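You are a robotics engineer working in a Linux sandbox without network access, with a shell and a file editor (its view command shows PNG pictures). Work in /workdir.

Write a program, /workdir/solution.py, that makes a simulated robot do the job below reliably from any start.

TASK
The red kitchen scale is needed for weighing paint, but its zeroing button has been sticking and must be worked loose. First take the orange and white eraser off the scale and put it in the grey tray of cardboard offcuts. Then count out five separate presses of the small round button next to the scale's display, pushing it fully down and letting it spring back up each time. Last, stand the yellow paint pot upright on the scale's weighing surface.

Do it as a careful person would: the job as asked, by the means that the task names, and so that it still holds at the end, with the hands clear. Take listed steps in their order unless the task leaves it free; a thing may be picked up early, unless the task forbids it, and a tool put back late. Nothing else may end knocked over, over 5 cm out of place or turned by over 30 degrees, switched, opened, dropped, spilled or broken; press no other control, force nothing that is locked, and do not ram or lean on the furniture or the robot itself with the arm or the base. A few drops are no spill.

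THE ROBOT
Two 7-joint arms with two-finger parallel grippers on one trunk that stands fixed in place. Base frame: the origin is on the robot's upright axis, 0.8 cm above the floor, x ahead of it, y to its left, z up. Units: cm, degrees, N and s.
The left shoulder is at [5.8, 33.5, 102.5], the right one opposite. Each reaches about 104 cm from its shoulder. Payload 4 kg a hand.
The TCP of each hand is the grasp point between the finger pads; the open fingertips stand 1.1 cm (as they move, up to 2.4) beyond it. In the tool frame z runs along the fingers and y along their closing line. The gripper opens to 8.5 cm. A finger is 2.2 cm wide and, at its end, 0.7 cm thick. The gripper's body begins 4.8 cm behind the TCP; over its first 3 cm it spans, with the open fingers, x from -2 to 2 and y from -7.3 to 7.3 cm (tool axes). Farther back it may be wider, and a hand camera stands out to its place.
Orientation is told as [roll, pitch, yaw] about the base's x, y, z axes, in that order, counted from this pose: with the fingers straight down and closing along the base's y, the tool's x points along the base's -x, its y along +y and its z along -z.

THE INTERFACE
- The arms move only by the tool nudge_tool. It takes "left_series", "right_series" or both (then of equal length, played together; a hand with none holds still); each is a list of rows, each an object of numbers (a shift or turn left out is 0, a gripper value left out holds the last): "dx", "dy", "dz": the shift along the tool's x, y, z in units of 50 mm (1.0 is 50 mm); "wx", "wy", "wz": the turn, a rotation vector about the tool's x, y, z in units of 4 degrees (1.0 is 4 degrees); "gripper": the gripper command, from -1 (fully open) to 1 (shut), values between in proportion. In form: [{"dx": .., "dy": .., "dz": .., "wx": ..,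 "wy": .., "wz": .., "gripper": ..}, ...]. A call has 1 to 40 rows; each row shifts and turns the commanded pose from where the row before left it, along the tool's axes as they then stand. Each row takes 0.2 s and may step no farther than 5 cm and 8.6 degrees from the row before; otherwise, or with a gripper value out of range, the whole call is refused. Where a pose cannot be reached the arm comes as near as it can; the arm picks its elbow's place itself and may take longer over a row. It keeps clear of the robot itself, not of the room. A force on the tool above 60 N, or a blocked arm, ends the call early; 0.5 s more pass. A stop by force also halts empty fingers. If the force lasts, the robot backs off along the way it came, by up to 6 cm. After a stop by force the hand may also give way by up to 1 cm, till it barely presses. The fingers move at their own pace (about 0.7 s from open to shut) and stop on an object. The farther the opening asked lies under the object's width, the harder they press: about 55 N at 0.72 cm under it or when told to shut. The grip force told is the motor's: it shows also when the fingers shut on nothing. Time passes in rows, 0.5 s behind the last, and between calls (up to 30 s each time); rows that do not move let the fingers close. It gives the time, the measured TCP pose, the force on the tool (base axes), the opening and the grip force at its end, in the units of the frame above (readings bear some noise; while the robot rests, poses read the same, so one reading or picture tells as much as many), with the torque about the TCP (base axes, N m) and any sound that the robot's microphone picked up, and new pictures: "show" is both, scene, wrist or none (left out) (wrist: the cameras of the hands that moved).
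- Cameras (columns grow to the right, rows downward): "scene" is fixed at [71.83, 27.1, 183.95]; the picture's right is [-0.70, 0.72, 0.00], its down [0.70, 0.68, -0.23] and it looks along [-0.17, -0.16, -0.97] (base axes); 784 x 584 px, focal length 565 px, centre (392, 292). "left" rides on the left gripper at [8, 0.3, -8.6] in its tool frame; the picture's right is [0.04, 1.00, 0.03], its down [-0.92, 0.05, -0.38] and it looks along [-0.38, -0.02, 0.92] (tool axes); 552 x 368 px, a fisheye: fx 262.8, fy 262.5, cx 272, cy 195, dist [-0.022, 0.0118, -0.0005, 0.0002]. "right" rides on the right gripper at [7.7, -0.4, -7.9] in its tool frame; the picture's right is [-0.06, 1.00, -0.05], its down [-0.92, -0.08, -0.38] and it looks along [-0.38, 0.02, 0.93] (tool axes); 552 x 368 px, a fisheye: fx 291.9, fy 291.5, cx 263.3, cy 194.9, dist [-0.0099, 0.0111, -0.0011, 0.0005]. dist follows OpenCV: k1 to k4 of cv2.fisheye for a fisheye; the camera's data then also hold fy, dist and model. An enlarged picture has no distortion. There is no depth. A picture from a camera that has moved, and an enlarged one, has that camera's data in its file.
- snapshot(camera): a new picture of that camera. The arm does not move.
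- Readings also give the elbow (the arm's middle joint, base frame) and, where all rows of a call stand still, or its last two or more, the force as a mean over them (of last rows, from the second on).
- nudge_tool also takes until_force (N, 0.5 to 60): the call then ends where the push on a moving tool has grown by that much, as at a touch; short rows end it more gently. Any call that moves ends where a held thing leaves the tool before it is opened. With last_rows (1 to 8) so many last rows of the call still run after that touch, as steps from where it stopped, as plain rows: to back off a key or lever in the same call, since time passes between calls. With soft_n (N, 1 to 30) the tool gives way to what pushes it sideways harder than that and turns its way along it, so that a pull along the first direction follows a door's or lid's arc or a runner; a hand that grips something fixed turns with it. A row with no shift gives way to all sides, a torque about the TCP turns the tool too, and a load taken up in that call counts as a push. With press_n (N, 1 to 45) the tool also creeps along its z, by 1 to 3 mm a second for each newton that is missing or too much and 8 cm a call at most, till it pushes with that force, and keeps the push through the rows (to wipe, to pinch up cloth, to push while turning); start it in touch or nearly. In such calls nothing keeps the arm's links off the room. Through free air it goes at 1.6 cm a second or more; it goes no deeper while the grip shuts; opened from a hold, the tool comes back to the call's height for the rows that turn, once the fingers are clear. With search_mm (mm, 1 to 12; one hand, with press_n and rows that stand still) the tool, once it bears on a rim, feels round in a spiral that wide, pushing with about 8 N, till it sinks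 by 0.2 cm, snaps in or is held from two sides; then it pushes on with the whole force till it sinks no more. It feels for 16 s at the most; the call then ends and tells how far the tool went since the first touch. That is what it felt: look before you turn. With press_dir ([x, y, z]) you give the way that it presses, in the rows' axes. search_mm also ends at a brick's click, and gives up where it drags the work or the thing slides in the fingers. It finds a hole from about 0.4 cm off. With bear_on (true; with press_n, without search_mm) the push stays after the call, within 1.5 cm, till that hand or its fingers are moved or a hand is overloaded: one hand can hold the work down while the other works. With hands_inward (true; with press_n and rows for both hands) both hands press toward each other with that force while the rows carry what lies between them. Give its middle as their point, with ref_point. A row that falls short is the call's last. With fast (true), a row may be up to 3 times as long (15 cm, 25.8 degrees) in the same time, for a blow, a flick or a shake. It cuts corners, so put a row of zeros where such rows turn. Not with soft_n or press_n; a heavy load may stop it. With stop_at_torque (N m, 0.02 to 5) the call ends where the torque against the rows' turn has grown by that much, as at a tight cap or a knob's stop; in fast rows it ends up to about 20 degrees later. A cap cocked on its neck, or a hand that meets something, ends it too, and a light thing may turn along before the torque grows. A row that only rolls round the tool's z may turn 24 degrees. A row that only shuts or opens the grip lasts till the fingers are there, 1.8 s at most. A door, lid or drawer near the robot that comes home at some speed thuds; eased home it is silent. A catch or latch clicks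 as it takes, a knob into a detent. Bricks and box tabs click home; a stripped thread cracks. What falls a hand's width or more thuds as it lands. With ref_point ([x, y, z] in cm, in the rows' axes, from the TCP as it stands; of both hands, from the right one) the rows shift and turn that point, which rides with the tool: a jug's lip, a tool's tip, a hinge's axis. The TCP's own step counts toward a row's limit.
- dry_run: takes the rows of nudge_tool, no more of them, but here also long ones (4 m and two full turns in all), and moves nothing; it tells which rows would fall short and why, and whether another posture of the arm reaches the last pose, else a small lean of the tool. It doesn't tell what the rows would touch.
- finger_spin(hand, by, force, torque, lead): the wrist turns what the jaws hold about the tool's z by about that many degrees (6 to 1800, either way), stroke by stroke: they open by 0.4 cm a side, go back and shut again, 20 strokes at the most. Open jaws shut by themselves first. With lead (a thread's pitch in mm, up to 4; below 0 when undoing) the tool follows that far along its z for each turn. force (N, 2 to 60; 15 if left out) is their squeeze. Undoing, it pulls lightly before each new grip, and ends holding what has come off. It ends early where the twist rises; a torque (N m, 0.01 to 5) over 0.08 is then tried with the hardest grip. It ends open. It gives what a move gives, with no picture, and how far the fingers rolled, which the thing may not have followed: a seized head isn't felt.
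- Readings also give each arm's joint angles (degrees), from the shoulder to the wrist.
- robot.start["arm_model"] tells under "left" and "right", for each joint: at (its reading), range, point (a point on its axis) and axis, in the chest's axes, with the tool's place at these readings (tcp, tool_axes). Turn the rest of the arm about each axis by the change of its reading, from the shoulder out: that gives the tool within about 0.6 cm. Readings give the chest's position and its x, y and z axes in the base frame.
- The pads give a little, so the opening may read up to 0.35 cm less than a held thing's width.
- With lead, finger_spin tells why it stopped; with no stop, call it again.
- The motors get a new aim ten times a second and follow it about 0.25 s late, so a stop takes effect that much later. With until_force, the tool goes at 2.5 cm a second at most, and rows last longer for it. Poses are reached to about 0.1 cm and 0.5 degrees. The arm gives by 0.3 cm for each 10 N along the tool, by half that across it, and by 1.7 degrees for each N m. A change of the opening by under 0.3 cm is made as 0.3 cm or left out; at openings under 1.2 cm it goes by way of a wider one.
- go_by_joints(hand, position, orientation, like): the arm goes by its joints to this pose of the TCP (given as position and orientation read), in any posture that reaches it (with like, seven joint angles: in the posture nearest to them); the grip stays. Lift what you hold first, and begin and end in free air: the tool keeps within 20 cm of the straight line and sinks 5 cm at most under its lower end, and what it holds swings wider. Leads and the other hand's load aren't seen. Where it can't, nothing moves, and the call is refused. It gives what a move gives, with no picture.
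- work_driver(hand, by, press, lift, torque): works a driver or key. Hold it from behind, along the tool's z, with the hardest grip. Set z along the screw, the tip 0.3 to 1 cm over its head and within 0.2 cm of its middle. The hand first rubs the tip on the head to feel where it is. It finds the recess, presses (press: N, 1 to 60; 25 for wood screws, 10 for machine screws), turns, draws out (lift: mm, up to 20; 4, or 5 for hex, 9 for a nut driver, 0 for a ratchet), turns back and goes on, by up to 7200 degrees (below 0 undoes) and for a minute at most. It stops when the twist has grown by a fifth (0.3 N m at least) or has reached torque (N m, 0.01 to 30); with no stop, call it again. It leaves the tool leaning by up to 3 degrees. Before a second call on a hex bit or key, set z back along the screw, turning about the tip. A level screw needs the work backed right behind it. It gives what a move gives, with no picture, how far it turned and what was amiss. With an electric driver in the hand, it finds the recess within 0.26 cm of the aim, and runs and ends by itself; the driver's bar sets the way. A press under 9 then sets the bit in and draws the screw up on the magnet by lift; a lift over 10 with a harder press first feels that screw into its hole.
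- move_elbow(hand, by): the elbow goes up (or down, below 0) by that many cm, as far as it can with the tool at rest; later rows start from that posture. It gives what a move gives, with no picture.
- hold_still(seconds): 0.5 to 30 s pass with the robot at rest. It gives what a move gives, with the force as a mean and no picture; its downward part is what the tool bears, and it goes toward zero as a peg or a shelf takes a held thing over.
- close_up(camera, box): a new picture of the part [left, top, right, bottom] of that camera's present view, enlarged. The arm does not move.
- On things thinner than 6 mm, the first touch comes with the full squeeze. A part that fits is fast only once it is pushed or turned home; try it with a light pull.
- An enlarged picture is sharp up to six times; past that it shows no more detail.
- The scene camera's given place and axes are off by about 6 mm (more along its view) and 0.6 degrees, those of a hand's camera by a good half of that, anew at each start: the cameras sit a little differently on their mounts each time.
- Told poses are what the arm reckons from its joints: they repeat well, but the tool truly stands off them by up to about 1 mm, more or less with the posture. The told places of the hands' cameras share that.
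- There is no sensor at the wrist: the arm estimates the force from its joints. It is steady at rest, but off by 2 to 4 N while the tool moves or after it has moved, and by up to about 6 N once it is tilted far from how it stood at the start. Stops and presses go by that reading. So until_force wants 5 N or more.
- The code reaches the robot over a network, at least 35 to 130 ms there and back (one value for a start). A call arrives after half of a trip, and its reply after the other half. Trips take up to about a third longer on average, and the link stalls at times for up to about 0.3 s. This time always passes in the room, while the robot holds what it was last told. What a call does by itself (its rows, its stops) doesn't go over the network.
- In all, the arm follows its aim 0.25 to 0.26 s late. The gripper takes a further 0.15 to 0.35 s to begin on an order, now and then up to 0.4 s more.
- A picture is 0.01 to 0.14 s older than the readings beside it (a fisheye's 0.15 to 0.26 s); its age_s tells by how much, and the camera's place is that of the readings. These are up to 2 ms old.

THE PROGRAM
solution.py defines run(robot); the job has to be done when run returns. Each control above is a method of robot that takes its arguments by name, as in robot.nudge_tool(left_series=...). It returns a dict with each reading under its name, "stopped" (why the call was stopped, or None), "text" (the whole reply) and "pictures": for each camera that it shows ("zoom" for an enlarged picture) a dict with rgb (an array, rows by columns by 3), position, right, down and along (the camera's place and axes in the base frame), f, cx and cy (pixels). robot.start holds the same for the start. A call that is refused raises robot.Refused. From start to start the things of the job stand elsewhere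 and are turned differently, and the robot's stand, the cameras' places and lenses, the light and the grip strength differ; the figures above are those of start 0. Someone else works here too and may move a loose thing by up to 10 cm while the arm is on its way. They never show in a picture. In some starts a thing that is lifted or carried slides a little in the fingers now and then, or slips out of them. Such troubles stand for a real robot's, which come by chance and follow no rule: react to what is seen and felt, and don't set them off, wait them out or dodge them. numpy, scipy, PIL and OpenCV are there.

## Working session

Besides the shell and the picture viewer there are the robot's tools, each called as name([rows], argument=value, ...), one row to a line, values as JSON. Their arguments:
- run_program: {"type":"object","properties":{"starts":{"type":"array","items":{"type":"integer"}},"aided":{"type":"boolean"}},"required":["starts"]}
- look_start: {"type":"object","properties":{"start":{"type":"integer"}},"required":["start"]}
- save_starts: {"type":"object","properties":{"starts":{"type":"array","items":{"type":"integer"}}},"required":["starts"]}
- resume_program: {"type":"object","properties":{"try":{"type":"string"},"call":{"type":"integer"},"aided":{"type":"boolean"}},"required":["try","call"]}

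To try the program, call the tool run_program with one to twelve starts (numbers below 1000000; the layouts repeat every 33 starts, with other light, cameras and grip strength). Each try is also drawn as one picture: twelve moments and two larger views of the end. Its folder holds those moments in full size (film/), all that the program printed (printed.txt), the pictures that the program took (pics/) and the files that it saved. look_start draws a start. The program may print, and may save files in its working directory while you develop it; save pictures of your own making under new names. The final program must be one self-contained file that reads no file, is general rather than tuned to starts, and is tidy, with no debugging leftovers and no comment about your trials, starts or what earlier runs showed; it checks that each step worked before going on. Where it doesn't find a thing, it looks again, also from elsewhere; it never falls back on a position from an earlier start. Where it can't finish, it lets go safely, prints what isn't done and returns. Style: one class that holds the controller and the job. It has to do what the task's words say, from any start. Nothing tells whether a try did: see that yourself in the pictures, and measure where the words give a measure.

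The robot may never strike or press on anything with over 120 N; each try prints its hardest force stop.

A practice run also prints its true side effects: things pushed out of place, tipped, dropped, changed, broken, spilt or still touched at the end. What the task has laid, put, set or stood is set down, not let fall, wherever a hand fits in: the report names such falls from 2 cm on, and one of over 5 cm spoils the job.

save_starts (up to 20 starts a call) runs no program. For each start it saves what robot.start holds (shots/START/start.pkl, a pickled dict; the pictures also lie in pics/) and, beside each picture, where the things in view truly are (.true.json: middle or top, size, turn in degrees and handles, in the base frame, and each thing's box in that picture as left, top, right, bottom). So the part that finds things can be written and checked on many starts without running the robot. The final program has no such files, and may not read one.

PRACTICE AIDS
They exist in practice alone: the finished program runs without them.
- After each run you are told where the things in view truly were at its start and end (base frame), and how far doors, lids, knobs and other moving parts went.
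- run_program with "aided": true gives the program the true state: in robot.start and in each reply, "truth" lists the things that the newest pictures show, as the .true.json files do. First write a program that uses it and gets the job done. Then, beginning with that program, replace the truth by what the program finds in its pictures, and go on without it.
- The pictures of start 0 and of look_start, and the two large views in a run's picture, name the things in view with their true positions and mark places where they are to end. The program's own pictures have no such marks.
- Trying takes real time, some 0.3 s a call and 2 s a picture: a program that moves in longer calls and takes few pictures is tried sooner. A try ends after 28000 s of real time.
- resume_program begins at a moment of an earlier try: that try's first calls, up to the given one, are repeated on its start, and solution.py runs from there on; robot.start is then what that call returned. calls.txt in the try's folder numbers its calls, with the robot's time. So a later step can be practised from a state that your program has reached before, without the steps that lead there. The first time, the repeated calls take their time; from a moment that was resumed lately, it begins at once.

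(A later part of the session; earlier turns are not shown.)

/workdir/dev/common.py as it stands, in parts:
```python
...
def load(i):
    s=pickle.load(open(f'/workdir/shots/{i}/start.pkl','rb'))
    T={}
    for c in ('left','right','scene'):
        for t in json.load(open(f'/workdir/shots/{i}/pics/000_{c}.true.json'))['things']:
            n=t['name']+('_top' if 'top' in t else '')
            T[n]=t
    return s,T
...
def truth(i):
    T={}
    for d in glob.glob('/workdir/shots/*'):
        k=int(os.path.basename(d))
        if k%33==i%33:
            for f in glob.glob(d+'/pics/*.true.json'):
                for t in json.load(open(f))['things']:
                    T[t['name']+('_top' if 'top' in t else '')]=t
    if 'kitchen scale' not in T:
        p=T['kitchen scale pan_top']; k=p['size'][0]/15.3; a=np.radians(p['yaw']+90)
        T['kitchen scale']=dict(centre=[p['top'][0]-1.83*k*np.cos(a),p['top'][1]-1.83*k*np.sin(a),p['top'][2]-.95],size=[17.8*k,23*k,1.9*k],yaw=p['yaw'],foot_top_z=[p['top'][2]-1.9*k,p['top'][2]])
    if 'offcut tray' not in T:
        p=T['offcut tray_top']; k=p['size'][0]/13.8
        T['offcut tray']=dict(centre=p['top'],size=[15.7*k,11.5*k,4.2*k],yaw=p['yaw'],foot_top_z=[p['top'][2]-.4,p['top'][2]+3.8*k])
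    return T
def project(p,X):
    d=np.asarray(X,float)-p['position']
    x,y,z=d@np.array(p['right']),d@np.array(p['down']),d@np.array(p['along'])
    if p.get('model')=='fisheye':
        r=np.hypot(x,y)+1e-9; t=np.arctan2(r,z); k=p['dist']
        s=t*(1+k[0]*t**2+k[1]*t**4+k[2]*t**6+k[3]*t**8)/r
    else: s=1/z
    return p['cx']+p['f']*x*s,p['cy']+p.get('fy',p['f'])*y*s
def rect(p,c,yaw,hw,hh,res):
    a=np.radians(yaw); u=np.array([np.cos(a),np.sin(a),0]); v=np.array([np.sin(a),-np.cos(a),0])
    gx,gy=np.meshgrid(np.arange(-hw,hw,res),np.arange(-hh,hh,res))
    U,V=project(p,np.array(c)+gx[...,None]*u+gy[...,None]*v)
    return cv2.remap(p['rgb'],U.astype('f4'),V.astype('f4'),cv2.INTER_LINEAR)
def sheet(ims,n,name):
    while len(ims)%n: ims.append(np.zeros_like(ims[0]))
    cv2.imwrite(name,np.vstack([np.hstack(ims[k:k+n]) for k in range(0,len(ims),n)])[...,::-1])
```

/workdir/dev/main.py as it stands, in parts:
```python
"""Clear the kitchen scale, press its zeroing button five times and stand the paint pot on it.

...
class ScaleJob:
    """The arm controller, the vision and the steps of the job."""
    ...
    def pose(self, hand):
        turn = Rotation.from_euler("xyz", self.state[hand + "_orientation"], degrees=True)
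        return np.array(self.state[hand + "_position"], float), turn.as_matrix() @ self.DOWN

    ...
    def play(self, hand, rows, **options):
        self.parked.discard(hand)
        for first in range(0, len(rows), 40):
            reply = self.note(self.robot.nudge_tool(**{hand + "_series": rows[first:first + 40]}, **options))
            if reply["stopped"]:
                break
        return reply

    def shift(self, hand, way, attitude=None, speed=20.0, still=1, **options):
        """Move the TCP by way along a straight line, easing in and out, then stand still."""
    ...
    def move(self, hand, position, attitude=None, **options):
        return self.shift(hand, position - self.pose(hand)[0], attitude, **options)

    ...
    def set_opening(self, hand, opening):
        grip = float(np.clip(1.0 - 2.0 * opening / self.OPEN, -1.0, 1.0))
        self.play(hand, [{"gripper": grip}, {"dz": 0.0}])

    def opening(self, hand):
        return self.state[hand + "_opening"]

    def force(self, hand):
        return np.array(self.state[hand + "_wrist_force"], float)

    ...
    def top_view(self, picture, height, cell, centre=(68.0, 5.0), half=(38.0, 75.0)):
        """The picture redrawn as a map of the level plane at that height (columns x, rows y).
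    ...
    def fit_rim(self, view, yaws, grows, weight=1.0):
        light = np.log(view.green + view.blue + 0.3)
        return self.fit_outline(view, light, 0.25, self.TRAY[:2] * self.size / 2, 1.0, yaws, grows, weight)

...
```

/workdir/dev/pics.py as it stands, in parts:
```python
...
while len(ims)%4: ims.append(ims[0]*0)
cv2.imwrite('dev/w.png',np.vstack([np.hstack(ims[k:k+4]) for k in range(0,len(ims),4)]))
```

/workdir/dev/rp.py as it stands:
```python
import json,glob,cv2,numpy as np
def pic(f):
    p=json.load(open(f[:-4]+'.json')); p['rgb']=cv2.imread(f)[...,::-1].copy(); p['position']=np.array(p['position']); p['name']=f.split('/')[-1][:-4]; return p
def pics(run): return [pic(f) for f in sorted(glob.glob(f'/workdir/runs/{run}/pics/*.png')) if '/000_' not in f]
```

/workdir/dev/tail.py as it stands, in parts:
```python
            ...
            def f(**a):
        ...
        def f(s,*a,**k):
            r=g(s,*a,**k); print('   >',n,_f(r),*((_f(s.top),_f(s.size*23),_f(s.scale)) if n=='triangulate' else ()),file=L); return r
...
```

```bash
cd /workdir && grep -E "^(5[2-9]|6[0-6]) " runs/011_start11/log.txt | sed 's/, /,/g' | cut -c1-330; cat > /tmp/r.py <<'E'
import sys,re; sys.path.insert(0,'dev')
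from common import *
from main import *
from rp import *
ims=[]
for d,idx in (('011_start18',range(0,24)),):
    i=int(d.split('start')[1]); s,_=load(i); T=truth(i); j=ScaleJob(SimpleNamespace(start=s))
    S=T['kitchen scale']; j.top=S['foot_top_z'][1]; j.size=S['size'][1]/23; R=T['offcut tray']; c=np.array(R['centre'][:2])
    for p in pics(d):
        u,v=project(p,[*c,j.rim])
        if not (60<u<p['rgb'].shape[1]-60 and 20<v<p['rgb'].shape[0]-20) or len(ims)>=10: continue
        view=j.top_view(p,j.rim,.16,c,(12,12)); f=j.fit_rim(view,R['yaw']+np.arange(-2,3),np.arange(.88,1.04,.015))
        im=rect(p,[*c,j.rim],90,13,13,.1).copy(); cv2.putText(im,f"{p['name']} {f.score:.2f}",(3,14),0,.5,(0,0,255),1); ims.append(im)
sheet(ims,5,'dev/w.png')
E
python3 /tmp/r.py
```

```text
52 84.8 r 10 [57.58,-11.55,84.59] [0,0,-157] F [-0.3,-1.0,13.1] o 0.0 78.3 j [9,47,-26,78,22,59,-16] heard: click
53 86.1 r 4 [57.67,-11.45,84.58] [0,1,-157] F [-2.2,-0.9,15.9] o 0.0 78.8 j [9,47,-26,78,22,59,-16]
54 87.5 r 4 [57.68,-11.44,84.57] [0,1,-157] F [-3.2,-0.2,24.7] o 0.0 78.1 j [9,47,-26,78,22,59,-16]
55 89.8 r 9 [57.61,-11.48,85.67] [0,0,-157] F [-1.4,1.0,-0.4] o 0.0 67.6 j [8,47,-27,77,22,62,-16]
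56 91.2 r 4 [57.59,-11.5,85.78] [0,0,-157] F [-1.2,1.0,-0.4] o 0.0 67.5 j [8,47,-27,77,22,62,-16]
57 93.9 r 11 [57.61,-11.44,84.58] [0,1,-157] F [-2.5,-0.6,17.4] o 0.0 78.5 j [8,47,-26,78,23,59,-16] heard: click
58 95.3 r 4 [57.63,-11.41,84.57] [0,1,-157] F [-1.7,-0.4,24.9] o 0.0 78.7 j [9,47,-26,78,23,59,-16]
59 97.6 r 9 [57.6,-11.52,85.69] [0,0,-157] F [0.0,0.5,0.0] o 0.0 67.2 j [8,47,-27,77,22,61,-15]
60 99.0 r 4 [57.6,-11.52,85.69] [0,0,-157] F [0.1,0.6,-0.2] o 0.0 67.6 j [8,47,-27,77,22,61,-15]
61 101.7 r 11 [57.63,-11.39,84.59] [0,1,-157] F [-3.2,-0.9,16.4] o 0.0 78.8 j [9,47,-26,78,22,59,-16] heard: click
62 103.1 r 4 [57.67,-11.36,84.58] [0,1,-157] F [-3.0,-1.0,25.3] o 0.0 78.3 j [9,47,-26,78,22,59,-16]
63 105.4 r 9 [57.62,-11.46,85.75] [0,0,-157] F [-0.4,0.4,0.3] o 0.0 67.3 j [9,47,-26,77,22,62,-15]
64 106.8 r 4 [57.62,-11.46,85.76] [0,0,-157] F [-0.2,0.7,0.3] o 0.0 67.5 j [9,47,-26,77,22,62,-15]
65 110.0 r 11 [57.76,-11.42,84.83] [0,1,-157] F [-0.2,1.9,4.4] o 0.0 77.9 j [9,47,-26,78,22,59,-16] heard: click stops so far: 1,the hardest at 60 N stopped in row 11 (right hand): the force on the tool passed its limit at 60 N (the readings are from after the stop); the commanded pose is now the measured one
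66 112.4 r 9 [57.92,-11.43,87.13] [0,1,-157] F [-0.7,0.9,0.1] o 0.0 66.7 j [9,46,-26,76,21,62,-15] stops so far: 1,the hardest at 60 N
```

View /workdir/dev/w.png

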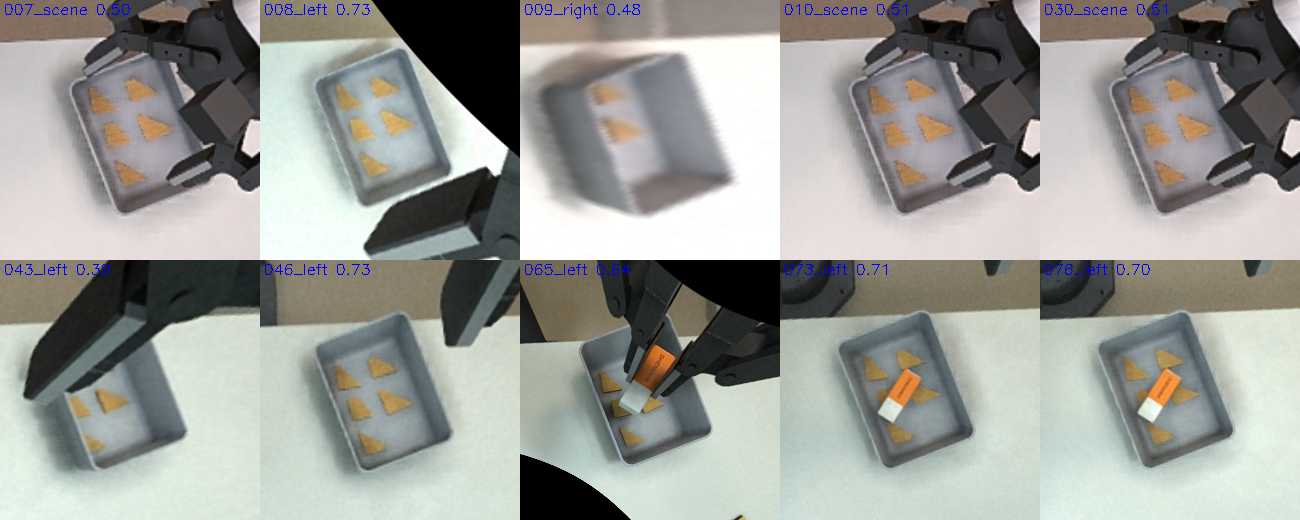

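```bash
cd /workdir && grep "see_rim {" runs/011_start18/log.txt; cat dev/main.py > solution.py && cat >> solution.py <<'E'

def run(robot):
    j=ScaleJob.__new__(ScaleJob); j.robot=robot; j.state=dict(robot.start); j.parked=set(); j.clicks=0
    h='right'; p0=j.pose(h)[0]
    for op in (0.0,0.4):
        j.move(h,p0,speed=4,still=3)
        if op: j.set_opening(h,op); j.move(h,p0,speed=4,still=3)
        print('opening',j.opening(h),j.state[h+'_finger_force'])
        for d in (1.8,0.4,0.4,0.4,0.4,0.4):
            r=j.shift(h,-d*j.UP,speed=2.5,still=1); F=[float(j.force(h)[2])]; st=r['stopped']
            for k in range(4):
                if st: break
                st=j.play(h,[{'dz':1e-4}])['stopped']; F.append(float(j.force(h)[2]))
            print(d,j.state[h+'_position'],F,j.opening(h),j.state[h+'_finger_force'],j.clicks,str(st)[:70])
            if st: break
    j.move(h,p0+2*j.UP,speed=4)
E
```

```text
   > see_rim {xy=[82.98, -36.9] yaw=36 score=0.60}
   > see_rim {xy=[56.06, 41.46] yaw=22 score=0.70}
   > see_rim {xy=[55.86, 41.78] yaw=22 score=0.76}
```

resume_program(try="011_start11", call=64)

```text
start 11: the program ran to its end; ended at 159 s after 56 calls; force stops 1, the hardest at 63 N; side effects: none; picture: runs/012_start11/film.png
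truly, at the start (base frame, cm): eraser middle [64.5, -5.8, 82.8], turned 84.0 degrees; offcut tray top [71.9, 26.8, 80.7], turned 118.0 degrees; kitchen scale tare button middle [57.4, -11.2, 82.3], slid to -0.0 (shut 0.0, open 0.2); yellow paint pot middle [64.2, -29.0, 83.5], turned -101.0 degrees; kitchen scale pan top [67.4, -4.0, 82.2], turned -82.0 degrees; yellow paint lid middle [64.2, -29.0, 86.3], turned -101.0 degrees; kitchen scale middle [65.5, -4.2, 81.3], turned -82.0 degrees; cardboard offcut middle [69.8, 25.9, 80.9], turned 120.0 degrees; cardboard offcut middle [71.8, 22.2, 80.9], turned 114.0 degrees; offcut tray middle [71.9, 26.8, 82.4], turned 118.0 degrees
truly, at the end (base frame, cm): eraser middle [71.8, 26.6, 81.7], turned -156.0 degrees; offcut tray top [71.9, 26.8, 80.7], turned 118.0 degrees; kitchen scale tare button middle [57.5, -11.1, 82.3], slid to -0.0 (shut 0.0, open 0.2); yellow paint pot middle [64.2, -29.0, 83.5], turned -101.0 degrees; kitchen scale pan top [67.5, -3.9, 82.2], turned -82.0 degrees; kitchen scale middle [65.6, -4.1, 81.3], turned -82.0 degrees; yellow paint lid middle [64.2, -29.0, 86.3], turned -101.0 degrees; cardboard strip middle [86.5, -4.9, 90.2], turned -70.0 degrees; open cardboard box middle [89.0, -4.1, 85.2], turned -72.0 degrees; glue tip cap middle [85.5, -31.4, 80.8], turned 103.0 degrees; open box crank middle [92.5, -7.8, 84.3], turned to -0.0 degrees (shut 0.0, open 360.0); instant glue bottle middle [90.1, -26.5, 85.7], turned -112.0 degrees; cardboard paddle middle [93.9, -5.8, 87.3], slid to -0.01 (shut -0.7, open 0.1); cardboard offcut middle [71.8, 22.2, 80.9], turned 114.0 degrees; cardboard offcut middle [71.9, 31.4, 80.9], turned 117.0 degrees; cardboard offcut middle [69.8, 25.9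, 80.9], turned 120.0 degrees
truly, parts that move: kitchen scale tare button slides from 0 (shut) to 2 (open) mm: -0 at the start, -0 to 2.1 on the way, -0 at the end; open box crank turns from 0 (shut) to 360 (open) degrees: -0 at the start, -0 to -0 on the way, -0 at the end; cardboard paddle slides from -7 (shut) to 1 (open) mm: -0.1 at the start, -0.1 to -0.1 on the way, -0.1 at the end
opening 0.0 67.1
1.8 [57.62, -11.48, 84.59] [12.4, 12.4, 12.4, 12.4, 12.3] 0.0 79.0 1 None
0.4 [57.65, -11.46, 84.58] [18.5, 18.5, 18.3, 18.4, 18.3] 0.0 78.7 1 None
0.4 [57.9, -11.3, 84.58] [23.7, 22.6, 20.1, 23.1, 23.4] 0.0 78.2 1 None
0.4 [57.9, -11.3, 84.58] [29.9, 30.0, 30.0, 29.9, 30.0] 0.0 78.8 1 None
0.4 [57.9, -11.3, 84.58] [36.5, 36.5, 36.5, 36.3, 36.4] 0.0 78.7 1 None
0.4 [57.9, -11.3, 84.57] [42.7, 42.9, 42.8, 42.9, 42.9] 0.0 78.3 1 None
opening 0.0 78.8
1.8 [57.35, -11.59, 84.58] [36.5, 36.5, 36.6, 36.6, 36.7] 0.0 78.7 2 None
0.4 [57.35, -11.59, 84.58] [43.0, 43.2, 43.3, 43.2, 43.2] 0.0 78.7 2 None
0.4 [57.35, -11.58, 84.57] [49.7, 49.9, 49.7, 49.7, 49.7] 0.0 78.5 2 None
0.4 [57.35, -11.58, 84.57] [56.1, 56.1, 56.3, 56.2, 56.1] 0.0 78.0 2 None
0.4 [57.46, -11.57, 84.81] [4.7] 0.0 18.5 2 stopped in row 2 (right hand): the force on the tool passed its limit
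```

```bash
cd /workdir && wc -l dev/main.py && sed -n 1,430p dev/main.py
```

```text
874 dev/main.py
"""Clear the kitchen scale, press its zeroing button five times and stand the paint pot on it.

Lengths are in cm, angles in degrees, forces in N, places in the base frame.
"""
from itertools import product
from types import SimpleNamespace

import cv2
import numpy as np
from scipy.spatial.transform import Rotation


class ScaleJob:
    """The arm controller, the vision and the steps of the job."""

    HANDS = ("left", "right")
    DOWN = np.diag([-1.0, 1.0, -1.0])
    UP = np.array([0.0, 0.0, 1.0])
    POSTURE = [-45.0, 20.0, 0.0, 90.0, 0.0, 70.0, 0.0]
    OPEN = 8.5
    PRESSES = 5
    HARDEST_PRESS = 54.0
    AWKWARD = 40.0
    TRIES = 8
    WARY_TRIES = 4

    # Nominal shapes. They are multiplied by self.size, which is measured on the scale.
    SCALE = np.array([23.0, 17.8, 1.9])
    BUTTON_OFFSET = np.array([-9.0, -5.75])
    BUTTON_RADIUS = 0.95
    BUTTON_HEIGHT = 0.27
    PAN_OFFSET = np.array([1.85, 0.0])
    ERASER = np.array([6.5, 2.3, 1.2])
    SLEEVE_LENGTH = 3.8
    TRAY = np.array([15.7, 11.5, 4.2])
    TRAY_FILL = 0.8
    POT = np.array([6.1, 6.1, 6.65])
    LID_RADIUS = 2.75

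    def __init__(self, robot):
        self.robot = robot
        self.state = dict(robot.start)
        self.arms = {hand: self.measure_arm(hand) for hand in self.HANDS}
        self.rest_height = max(self.pose(hand)[0][2] for hand in self.HANDS)
        self.parked = set()
        self.size = 1.0
        self.top = self.rest_height - 30.0
        self.spans, self.touches = [], []
        self.scale = self.tray = self.pot = self.grip = self.last_picture = None
        self.clicks = self.presses = 0

    # ------------------------------------------------------------------ geometry

    @staticmethod
    def axes(yaw):
        """The two level axes, as columns, of something turned by yaw."""
        cos, sin = np.cos(np.radians(yaw)), np.sin(np.radians(yaw))
        return np.array([[cos, -sin], [sin, cos]])

    def outside(self, thing, shape, points):
        """How far points lie outside a thing's rectangular outline; negative inside."""
        local = (np.asarray(points)[..., :2] - thing.xy) @ self.axes(thing.yaw)
        return np.max(np.abs(local) - shape[:2] * self.size / 2, axis=-1)

    def on_scale(self, offset, height=0.0):
        xy = self.scale.xy + self.axes(self.scale.yaw) @ offset * self.size
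        return np.array([*xy, self.top + height])

    @property
    def pan(self):
        return SimpleNamespace(xy=self.on_scale(self.PAN_OFFSET)[:2], foot=self.top)

    @property
    def table(self):
        return self.top - self.SCALE[2] * self.size

    @property
    def offcuts(self):
        return self.table + self.TRAY_FILL * self.size

    @property
    def rim(self):
        return self.table + self.TRAY[2] * self.size

    # ------------------------------------------------------------------ arms

    def measure_arm(self, hand):
        model = self.robot.start["arm_model"][hand]
        shoulder, elbow, wrist = np.array(model["point"])[[1, 3, 5]]
        along = np.dot(model["axis"][6], self.pose(hand)[1][:, 2])
        return SimpleNamespace(
            shoulder=shoulder + self.state["chest position"],
            reach=np.linalg.norm(elbow - shoulder) + np.linalg.norm(wrist - elbow) - 2.5,
            tool=np.linalg.norm(model["tcp"] - wrist),
            unwind=-np.sign(model["at"][6] * along))

    def pose(self, hand):
        turn = Rotation.from_euler("xyz", self.state[hand + "_orientation"], degrees=True)
        return np.array(self.state[hand + "_position"], float), turn.as_matrix() @ self.DOWN

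    def attitude(self, heading, lean):
        """Tool axes with the camera toward heading and the fingers leaning out that way."""
        return Rotation.from_euler("yz", [lean, heading + 180], degrees=True).as_matrix() @ self.DOWN

    def bearing(self, hand, point):
        x, y = point[:2] - self.arms[hand].shoulder[:2]
        return np.degrees(np.arctan2(y, x))

    def spare_reach(self, hand, position, attitude):
        arm = self.arms[hand]
        return arm.reach - np.linalg.norm(position - arm.tool * attitude[:, 2] - arm.shoulder)

    def nearest_hand(self, point):
        return min(self.HANDS, key=lambda h: np.linalg.norm(point[:2] - self.arms[h].shoulder[:2]))

    @staticmethod
    def finger_length(opening):
        """How far the fingertips stand beyond the TCP; they swing forward as they shut."""
        return np.sqrt(5.7 ** 2 - (opening / 2 - 0.6) ** 2) - 3.3

    def tip_drop(self, attitude, opening):
        """How far the lowest fingertip edge lies under the TCP."""
        return self.finger_length(opening) * -attitude[2, 2] + 1.1 * abs(attitude[2, 0])

    def note(self, reply):
        self.state.update(reply)
        self.clicks += sum("click" in line for line in reply["text"].splitlines() if line.startswith("heard"))
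        return reply

    def play(self, hand, rows, **options):
        self.parked.discard(hand)
        for first in range(0, len(rows), 40):
            reply = self.note(self.robot.nudge_tool(**{hand + "_series": rows[first:first + 40]}, **options))
            if reply["stopped"]:
                break
        return reply

    def shift(self, hand, way, attitude=None, speed=20.0, still=1, **options):
        """Move the TCP by way along a straight line, easing in and out, then stand still."""
        start = self.pose(hand)[1]
        turn = np.zeros(3)
        if attitude is not None:
            turn = Rotation.from_matrix(start.T @ attitude).as_rotvec(degrees=True)
        count = int(max(np.linalg.norm(way) / (0.2 * speed), np.linalg.norm(turn) / 8.0))
        shares = np.array([0.35, 0.7] + [1.0] * (count - 1) + [0.7, 0.35] if count else [1.0])
        rows, done = [], 0.0
        for share in shares / shares.sum():
            tool = start @ Rotation.from_rotvec(turn * done, degrees=True).as_matrix()
            values = [*(tool.T @ way * share / 5.0), *(turn * share / 4.0)]
            rows.append(dict(zip(("dx", "dy", "dz", "wx", "wy", "wz"), map(float, values))))
            done += share
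        return self.play(hand, rows + [{"dz": 0.0}] * still, **options)

    def move(self, hand, position, attitude=None, **options):
        return self.shift(hand, position - self.pose(hand)[0], attitude, **options)

    def rise(self, hand, height, **options):
        missing = height - self.pose(hand)[0][2]
        if missing > 0.3:
            self.shift(hand, missing * self.UP, **options)

    def travel(self, hand, position, attitude):
        """Bring an empty hand to a pose in free air, passing over the things on the table."""
        if np.linalg.norm((position - self.pose(hand)[0])[:2]) > 4.0:
            clear = self.table + 14.0
            self.rise(hand, clear)
            if position[2] < clear:
                self.move(hand, np.array([*position[:2], clear]), attitude, still=0)
        for _ in range(3):
            self.move(hand, position, attitude)
            if np.linalg.norm(position - self.pose(hand)[0]) < 0.4:
                return True
        return False

    def parking(self, hand):
        """A pose beside the work, with the camera facing it and the upper arm well off the upright."""
        side = np.sign(self.arms[hand].shoulder[1])
        return np.array([51.0, 37.0 * side, self.rest_height]), self.attitude(-52.0 * side, 50.0)

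    def park(self, *hands):
        for hand in hands:
            if hand not in self.parked:
                self.travel(hand, *self.parking(hand))
                self.parked.add(hand)

    def unwind(self, hand):
        """Park a hand in a posture that has all joints far from their ends."""
        position, attitude = self.parking(hand)
        orientation = Rotation.from_matrix(attitude @ self.DOWN).as_euler("xyz", degrees=True)
        try:
            self.note(self.robot.go_by_joints(hand=hand, position=position.tolist(),
                                              orientation=orientation.tolist(), like=self.POSTURE))
        except self.robot.Refused:
            self.play(hand, [{"wz": 4.0 * float(self.arms[hand].unwind)}] * 7)
        self.park(hand)

    def make_room(self, hand):
        self.park(*(other for other in self.HANDS if other != hand))

    def set_opening(self, hand, opening):
        grip = float(np.clip(1.0 - 2.0 * opening / self.OPEN, -1.0, 1.0))
        self.play(hand, [{"gripper": grip}, {"dz": 0.0}])

    def opening(self, hand):
        return self.state[hand + "_opening"]

    def force(self, hand):
        return np.array(self.state[hand + "_wrist_force"], float)

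    def lower_to_touch(self, hand, height, beyond):
        """Go down to a touch expected at this TCP height, or at most that far beyond it.

        Gives how much higher the touch came, or None without one.
        """
        for goal, speed in ((height + 1.2, 2.5), (height - beyond, 0.9)):
            way = goal - self.pose(hand)[0][2]
            if way < -0.2 and self.shift(hand, way * self.UP, speed=speed, still=0, until_force=7.0)["stopped"]:
                return self.pose(hand)[0][2] - height
        return None

    # ------------------------------------------------------------------ pictures

    def picture(self, camera):
        self.last_picture = self.note(self.robot.snapshot(camera=camera))["pictures"][camera]
        return self.last_picture

    def look_at(self, hand, point, distance):
        """A picture of point from about that far above it, clear of the fingers."""
        self.make_room(hand)
        in_tool = np.array([8.0 - 0.31 * distance, 0.0, 0.95 * distance - 8.3])
        for lean in range(12, 53, 5):
            attitude = self.attitude(self.bearing(hand, point), lean)
            position = point - attitude @ in_tool
            if self.spare_reach(hand, position, attitude) > 0:
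                break
        position[2] = max(position[2], self.table + 14.0)
        self.travel(hand, position, attitude)
        return self.picture(hand)

    def viewpoints(self, near=None, hand=None):
        """Pictures from ever more places: over near, from the scene camera, along the table."""
        if near is not None:
            point = np.array([*near[:2], self.top])
            for aside in ((0, 0, 0), (-4, 7, 3), (-4, -7, 3)):
                yield self.look_at(hand or self.nearest_hand(point), point + aside, 30.0)
        self.park(*self.HANDS)
        yield self.picture("scene")
        for y in (-45.0, -25.0, -5.0, 15.0, 35.0, 55.0):
            point = np.array([65.0, y, self.top])
            yield self.look_at(self.nearest_hand(point), point, 38.0)

    def find(self, name, see, near=None, hand=None):
        for picture in self.viewpoints(near, hand):
            thing = see(picture)
            if thing:
                return thing
        raise RuntimeError(f"the {name} is not to be seen")

    def top_view(self, picture, height, cell, centre=(68.0, 5.0), half=(38.0, 75.0)):
        """The picture redrawn as a map of the level plane at that height (columns x, rows y).

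        Colours are scaled so that the table is white.
        """
        origin = np.subtract(centre, half)
        xs, ys = np.meshgrid(*(np.arange(0, 2 * h, cell, dtype=np.float32) for h in half))
        offset = np.array([*origin, height]) - picture["position"]
        x, y, z = (xs * a[0] + ys * a[1] + np.dot(offset, a)
                   for a in (picture["right"], picture["down"], picture["along"]))
        if picture.get("model") == "fisheye":
            radius = np.hypot(x, y) + 1e-6
            angle = np.minimum(np.arctan2(radius, z), 1.5)
            gain = angle * np.polyval([*picture["dist"][::-1], 1.0], angle ** 2) / radius
        else:
            gain = 1.0 / np.maximum(z, 1.0)
        columns = picture["cx"] + picture["f"] * x * gain
        rows = picture["cy"] + picture.get("fy", picture["f"]) * y * gain
        rgb = np.asarray(picture["rgb"], np.float32)
        rgb = cv2.remap(rgb / self.white(rgb), np.float32(columns), np.float32(rows), cv2.INTER_LINEAR)
        red, green, blue = cv2.split(rgb)
        return SimpleNamespace(red=red, green=green, blue=blue, origin=origin, cell=cell)

    @staticmethod
    def white(rgb):
        pixels = rgb[::4, ::4].reshape(-1, 3)
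        pale = pixels[pixels.min(1) >= 0.6 * pixels.max(1)]
        low, high = np.percentile(pale.sum(1), [65, 95], method="nearest")
        return np.maximum(np.median(pale[(pale.sum(1) >= low) & (pale.sum(1) <= high)], axis=0), 60)

    @staticmethod
    def blur(view, layer, sigma):
        return cv2.GaussianBlur(np.float32(layer), (0, 0), sigma / view.cell)

    @staticmethod
    def sample(view, layer, points):
        cells = np.round((points - view.origin) / view.cell).astype(int)
        cells = np.clip(cells, 0, np.array(layer.shape[::-1]) - 1)
        return layer[cells[..., 1], cells[..., 0]]

    @staticmethod
    def peak(view, layer):
        _, score, _, cell = cv2.minMaxLoc(layer)
        return SimpleNamespace(xy=view.origin + np.array(cell) * view.cell, yaw=0.0, score=score)

    @staticmethod
    def blobs(view, mask, grain):
        """The rectangles round a mask's patches, with gaps and specks under grain taken out."""
        width = int(grain / view.cell) | 1
        brush = cv2.getStructuringElement(cv2.MORPH_ELLIPSE, (width, width))
        mask = cv2.morphologyEx(np.uint8(mask), cv2.MORPH_CLOSE, brush)
        mask = cv2.morphologyEx(mask, cv2.MORPH_OPEN, brush)
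        found = []
        for outline in cv2.findContours(mask, cv2.RETR_EXTERNAL, cv2.CHAIN_APPROX_SIMPLE)[0]:
            centre, sides, yaw = cv2.minAreaRect(outline)
            found.append(SimpleNamespace(
                xy=view.origin + np.array(centre) * view.cell,
                yaw=yaw if sides[0] >= sides[1] else yaw - 90.0,
                length=(max(sides) + 0.5) * view.cell, width=(min(sides) + 0.5) * view.cell,
                fill=cv2.contourArea(outline) / max(sides[0] * sides[1], 1.0)))
        return found

    def fit_outline(self, view, layer, faint, half, corner, yaws=(0,), grows=(0.9, 0.95, 1.0, 1.05, 1.1), weight=1.0):
        """Where a rounded rectangle (or circle) best has the layer rising outward all round it.

        Several sizes are tried, since a camera's distance is not known exactly.
        """
        slope_y, slope_x = np.gradient(self.blur(view, layer, max(0.7 * view.cell, 0.07)), view.cell)
        strength = np.hypot(slope_x, slope_y) + faint
        span = int((np.hypot(*half) * max(grows) + 0.5) / view.cell)
        grid = np.stack(np.meshgrid(*[np.arange(-span, span + 1) * view.cell] * 2), axis=-1)
        fits = []
        for yaw, grow in product(yaws, grows):
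            beyond = np.maximum(np.abs(grid @ self.axes(yaw)) / grow - half + corner, 0.0)
            distance = (np.hypot(beyond[..., 0], beyond[..., 1]) - corner) * grow
            band = np.exp(-np.minimum((distance / (0.06 + 0.04 * corner)) ** 2, 30.0))
            out_y, out_x = np.float32(np.gradient(distance, view.cell) * band / band.sum())
            score = cv2.filter2D(slope_x / strength, -1, out_x) + cv2.filter2D(slope_y / strength, -1, out_y)
            fits.append(self.peak(view, score * weight))
            fits[-1].yaw = yaw
        return max(fits, key=lambda fit: fit.score)

    # ------------------------------------------------------------------ the things

    def see_scale(self, picture):
        """The red rectangle, with its yaw pointing away from the end that has the button."""
        view = self.top_view(picture, self.top, 0.2)
        excess = view.red - view.green
        red = (excess > 0.3 * view.red) & (excess > 0.15) & (view.green - view.blue < 0.4 * excess)
        for blob in sorted(self.blobs(view, red, 1.0), key=lambda b: -b.length):
            shape = blob.length / blob.width * self.SCALE[1] / self.SCALE[0]
            known = self.scale is None or abs(blob.length / (self.SCALE[0] * self.size) - 1) < 0.07
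            if 14.0 < blob.length < 34.0 and abs(shape - 1) < 0.06 and blob.fill > 0.5 and known:
                size = blob.length / self.SCALE[0]
                offset = self.axes(blob.yaw) @ self.BUTTON_OFFSET * size
                ends = [self.best_button(picture, blob.xy + way * offset, size).score for way in (1, -1)]
                blob.yaw += 180.0 * np.argmax(ends)
                blob.score = max(ends)
                return blob
        return None

    def best_button(self, picture, near, size):
        view = self.top_view(picture, self.top + self.BUTTON_HEIGHT, 0.04, near[:2], (2.4, 2.4))
        radius = self.BUTTON_RADIUS * size
        return self.fit_outline(view, view.red, 0.15, (radius, radius), radius)

    def see_scale_and_button(self, picture):
        scale = self.see_scale(picture)
        return scale if scale and scale.score > 0.45 else None

    def see_eraser(self, picture, near=None):
        """The eraser, on the scale or off it, known by its orange sleeve."""
        window = (0.15,) if near is None else (0.08, near[:2], (14.0, 14.0))
        found = []
        for foot in (self.top, self.table):
            view = self.top_view(picture, foot + 0.7 * self.ERASER[2] * self.size, *window)
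            orange = self.blur(view, np.minimum(view.red - view.green, 1.5 * (view.green - view.blue)), 0.1)
            for level in (0.14, 0.18, 0.22, 0.27, 0.33):
                for blob in self.blobs(view, orange > level, 0.6):
                    misfit = (abs(blob.length / self.size - self.SLEEVE_LENGTH),
                              abs(blob.width / self.size - self.ERASER[1]))
                    over_scale = self.outside(self.scale, self.SCALE, blob.xy) < 0
                    if misfit[0] > 0.9 or misfit[1] > 1.2 or blob.fill < 0.75 or over_scale != (foot == self.top):
                        continue
                    colour = np.percentile(self.sample(view, orange, self.patch(blob, 0.0, 1.5, 0.6)), 70)
                    if colour > 0.18:
                        blob.score = colour - 0.06 * sum(misfit)
                        blob.foot = foot
                        found.append(self.add_white_end(view, blob))
        return max(found, key=lambda b: b.score, default=None)

    def patch(self, thing, along, half_length, half_width):
        """A grid of points on a rectangle that lies along a thing's axis."""
        grid = np.stack(np.meshgrid(np.linspace(-1, 1, 9), np.linspace(-1, 1, 5)), axis=-1)
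        local = (grid * [half_length, half_width] + [along, 0.0]) * self.size
        return thing.xy + local @ self.axes(thing.yaw).T

    def add_white_end(self, view, sleeve):
        """Go from the sleeve's middle to the eraser's: toward the end that is white and has edges."""
        pale = np.minimum(view.green, view.blue)
        ends = []
        for along in (3.1, -3.1):
            inner = self.sample(view, pale, self.patch(sleeve, along, 0.5, 0.6))
            beside = self.sample(view, pale, self.patch(sleeve, along, 0.5, 1.8)[[0, -1]])
            ends.append(np.percentile(inner, 30) - 0.7 * beside.mean())
        way = np.clip((ends[0] - ends[1]) / 0.15, -1.0, 1.0)
        sleeve.xy = sleeve.xy + way * self.size * self.axes(sleeve.yaw)[:, 0]
        return sleeve

    def see_tray(self, picture):
        """The tray: small cardboard pieces on grey, with a light rim round them."""
        view = self.top_view(picture, self.rim, 0.2)
        warm = view.red - view.blue
        card = (warm > 0.25 * view.red) & (view.green - view.blue > 0.3 * warm) & (view.red > 0.35)
        grey = (np.abs(warm) < 0.15) & (view.green > 0.2) & (view.green < 0.85)
        pieces = np.zeros_like(warm)
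        for blob in self.blobs(view, card, 0.5):
            if 1.0 < blob.width < 3.6 and blob.length < 5.5:
                column, row = np.round((blob.xy - view.origin) / view.cell).astype(int)
                pieces[row, column] = 1.0
        likely = self.blur(view, pieces, 3.0) * self.blur(view, grey, 3.0)
        for _ in range(3):
            spot = self.peak(view, likely)
            tray = self.see_rim(picture, spot.xy) if spot.score > 1e-4 else None
            if tray:
                return tray
            column, row = (spot.xy - view.origin) / view.cell
            cv2.circle(likely, (int(column), int(row)), int(9.0 / view.cell), 0.0, -1)
        return None

    def see_rim(self, picture, near):
        """The whole edge from the tray's dark walls to the lighter things round them."""
```

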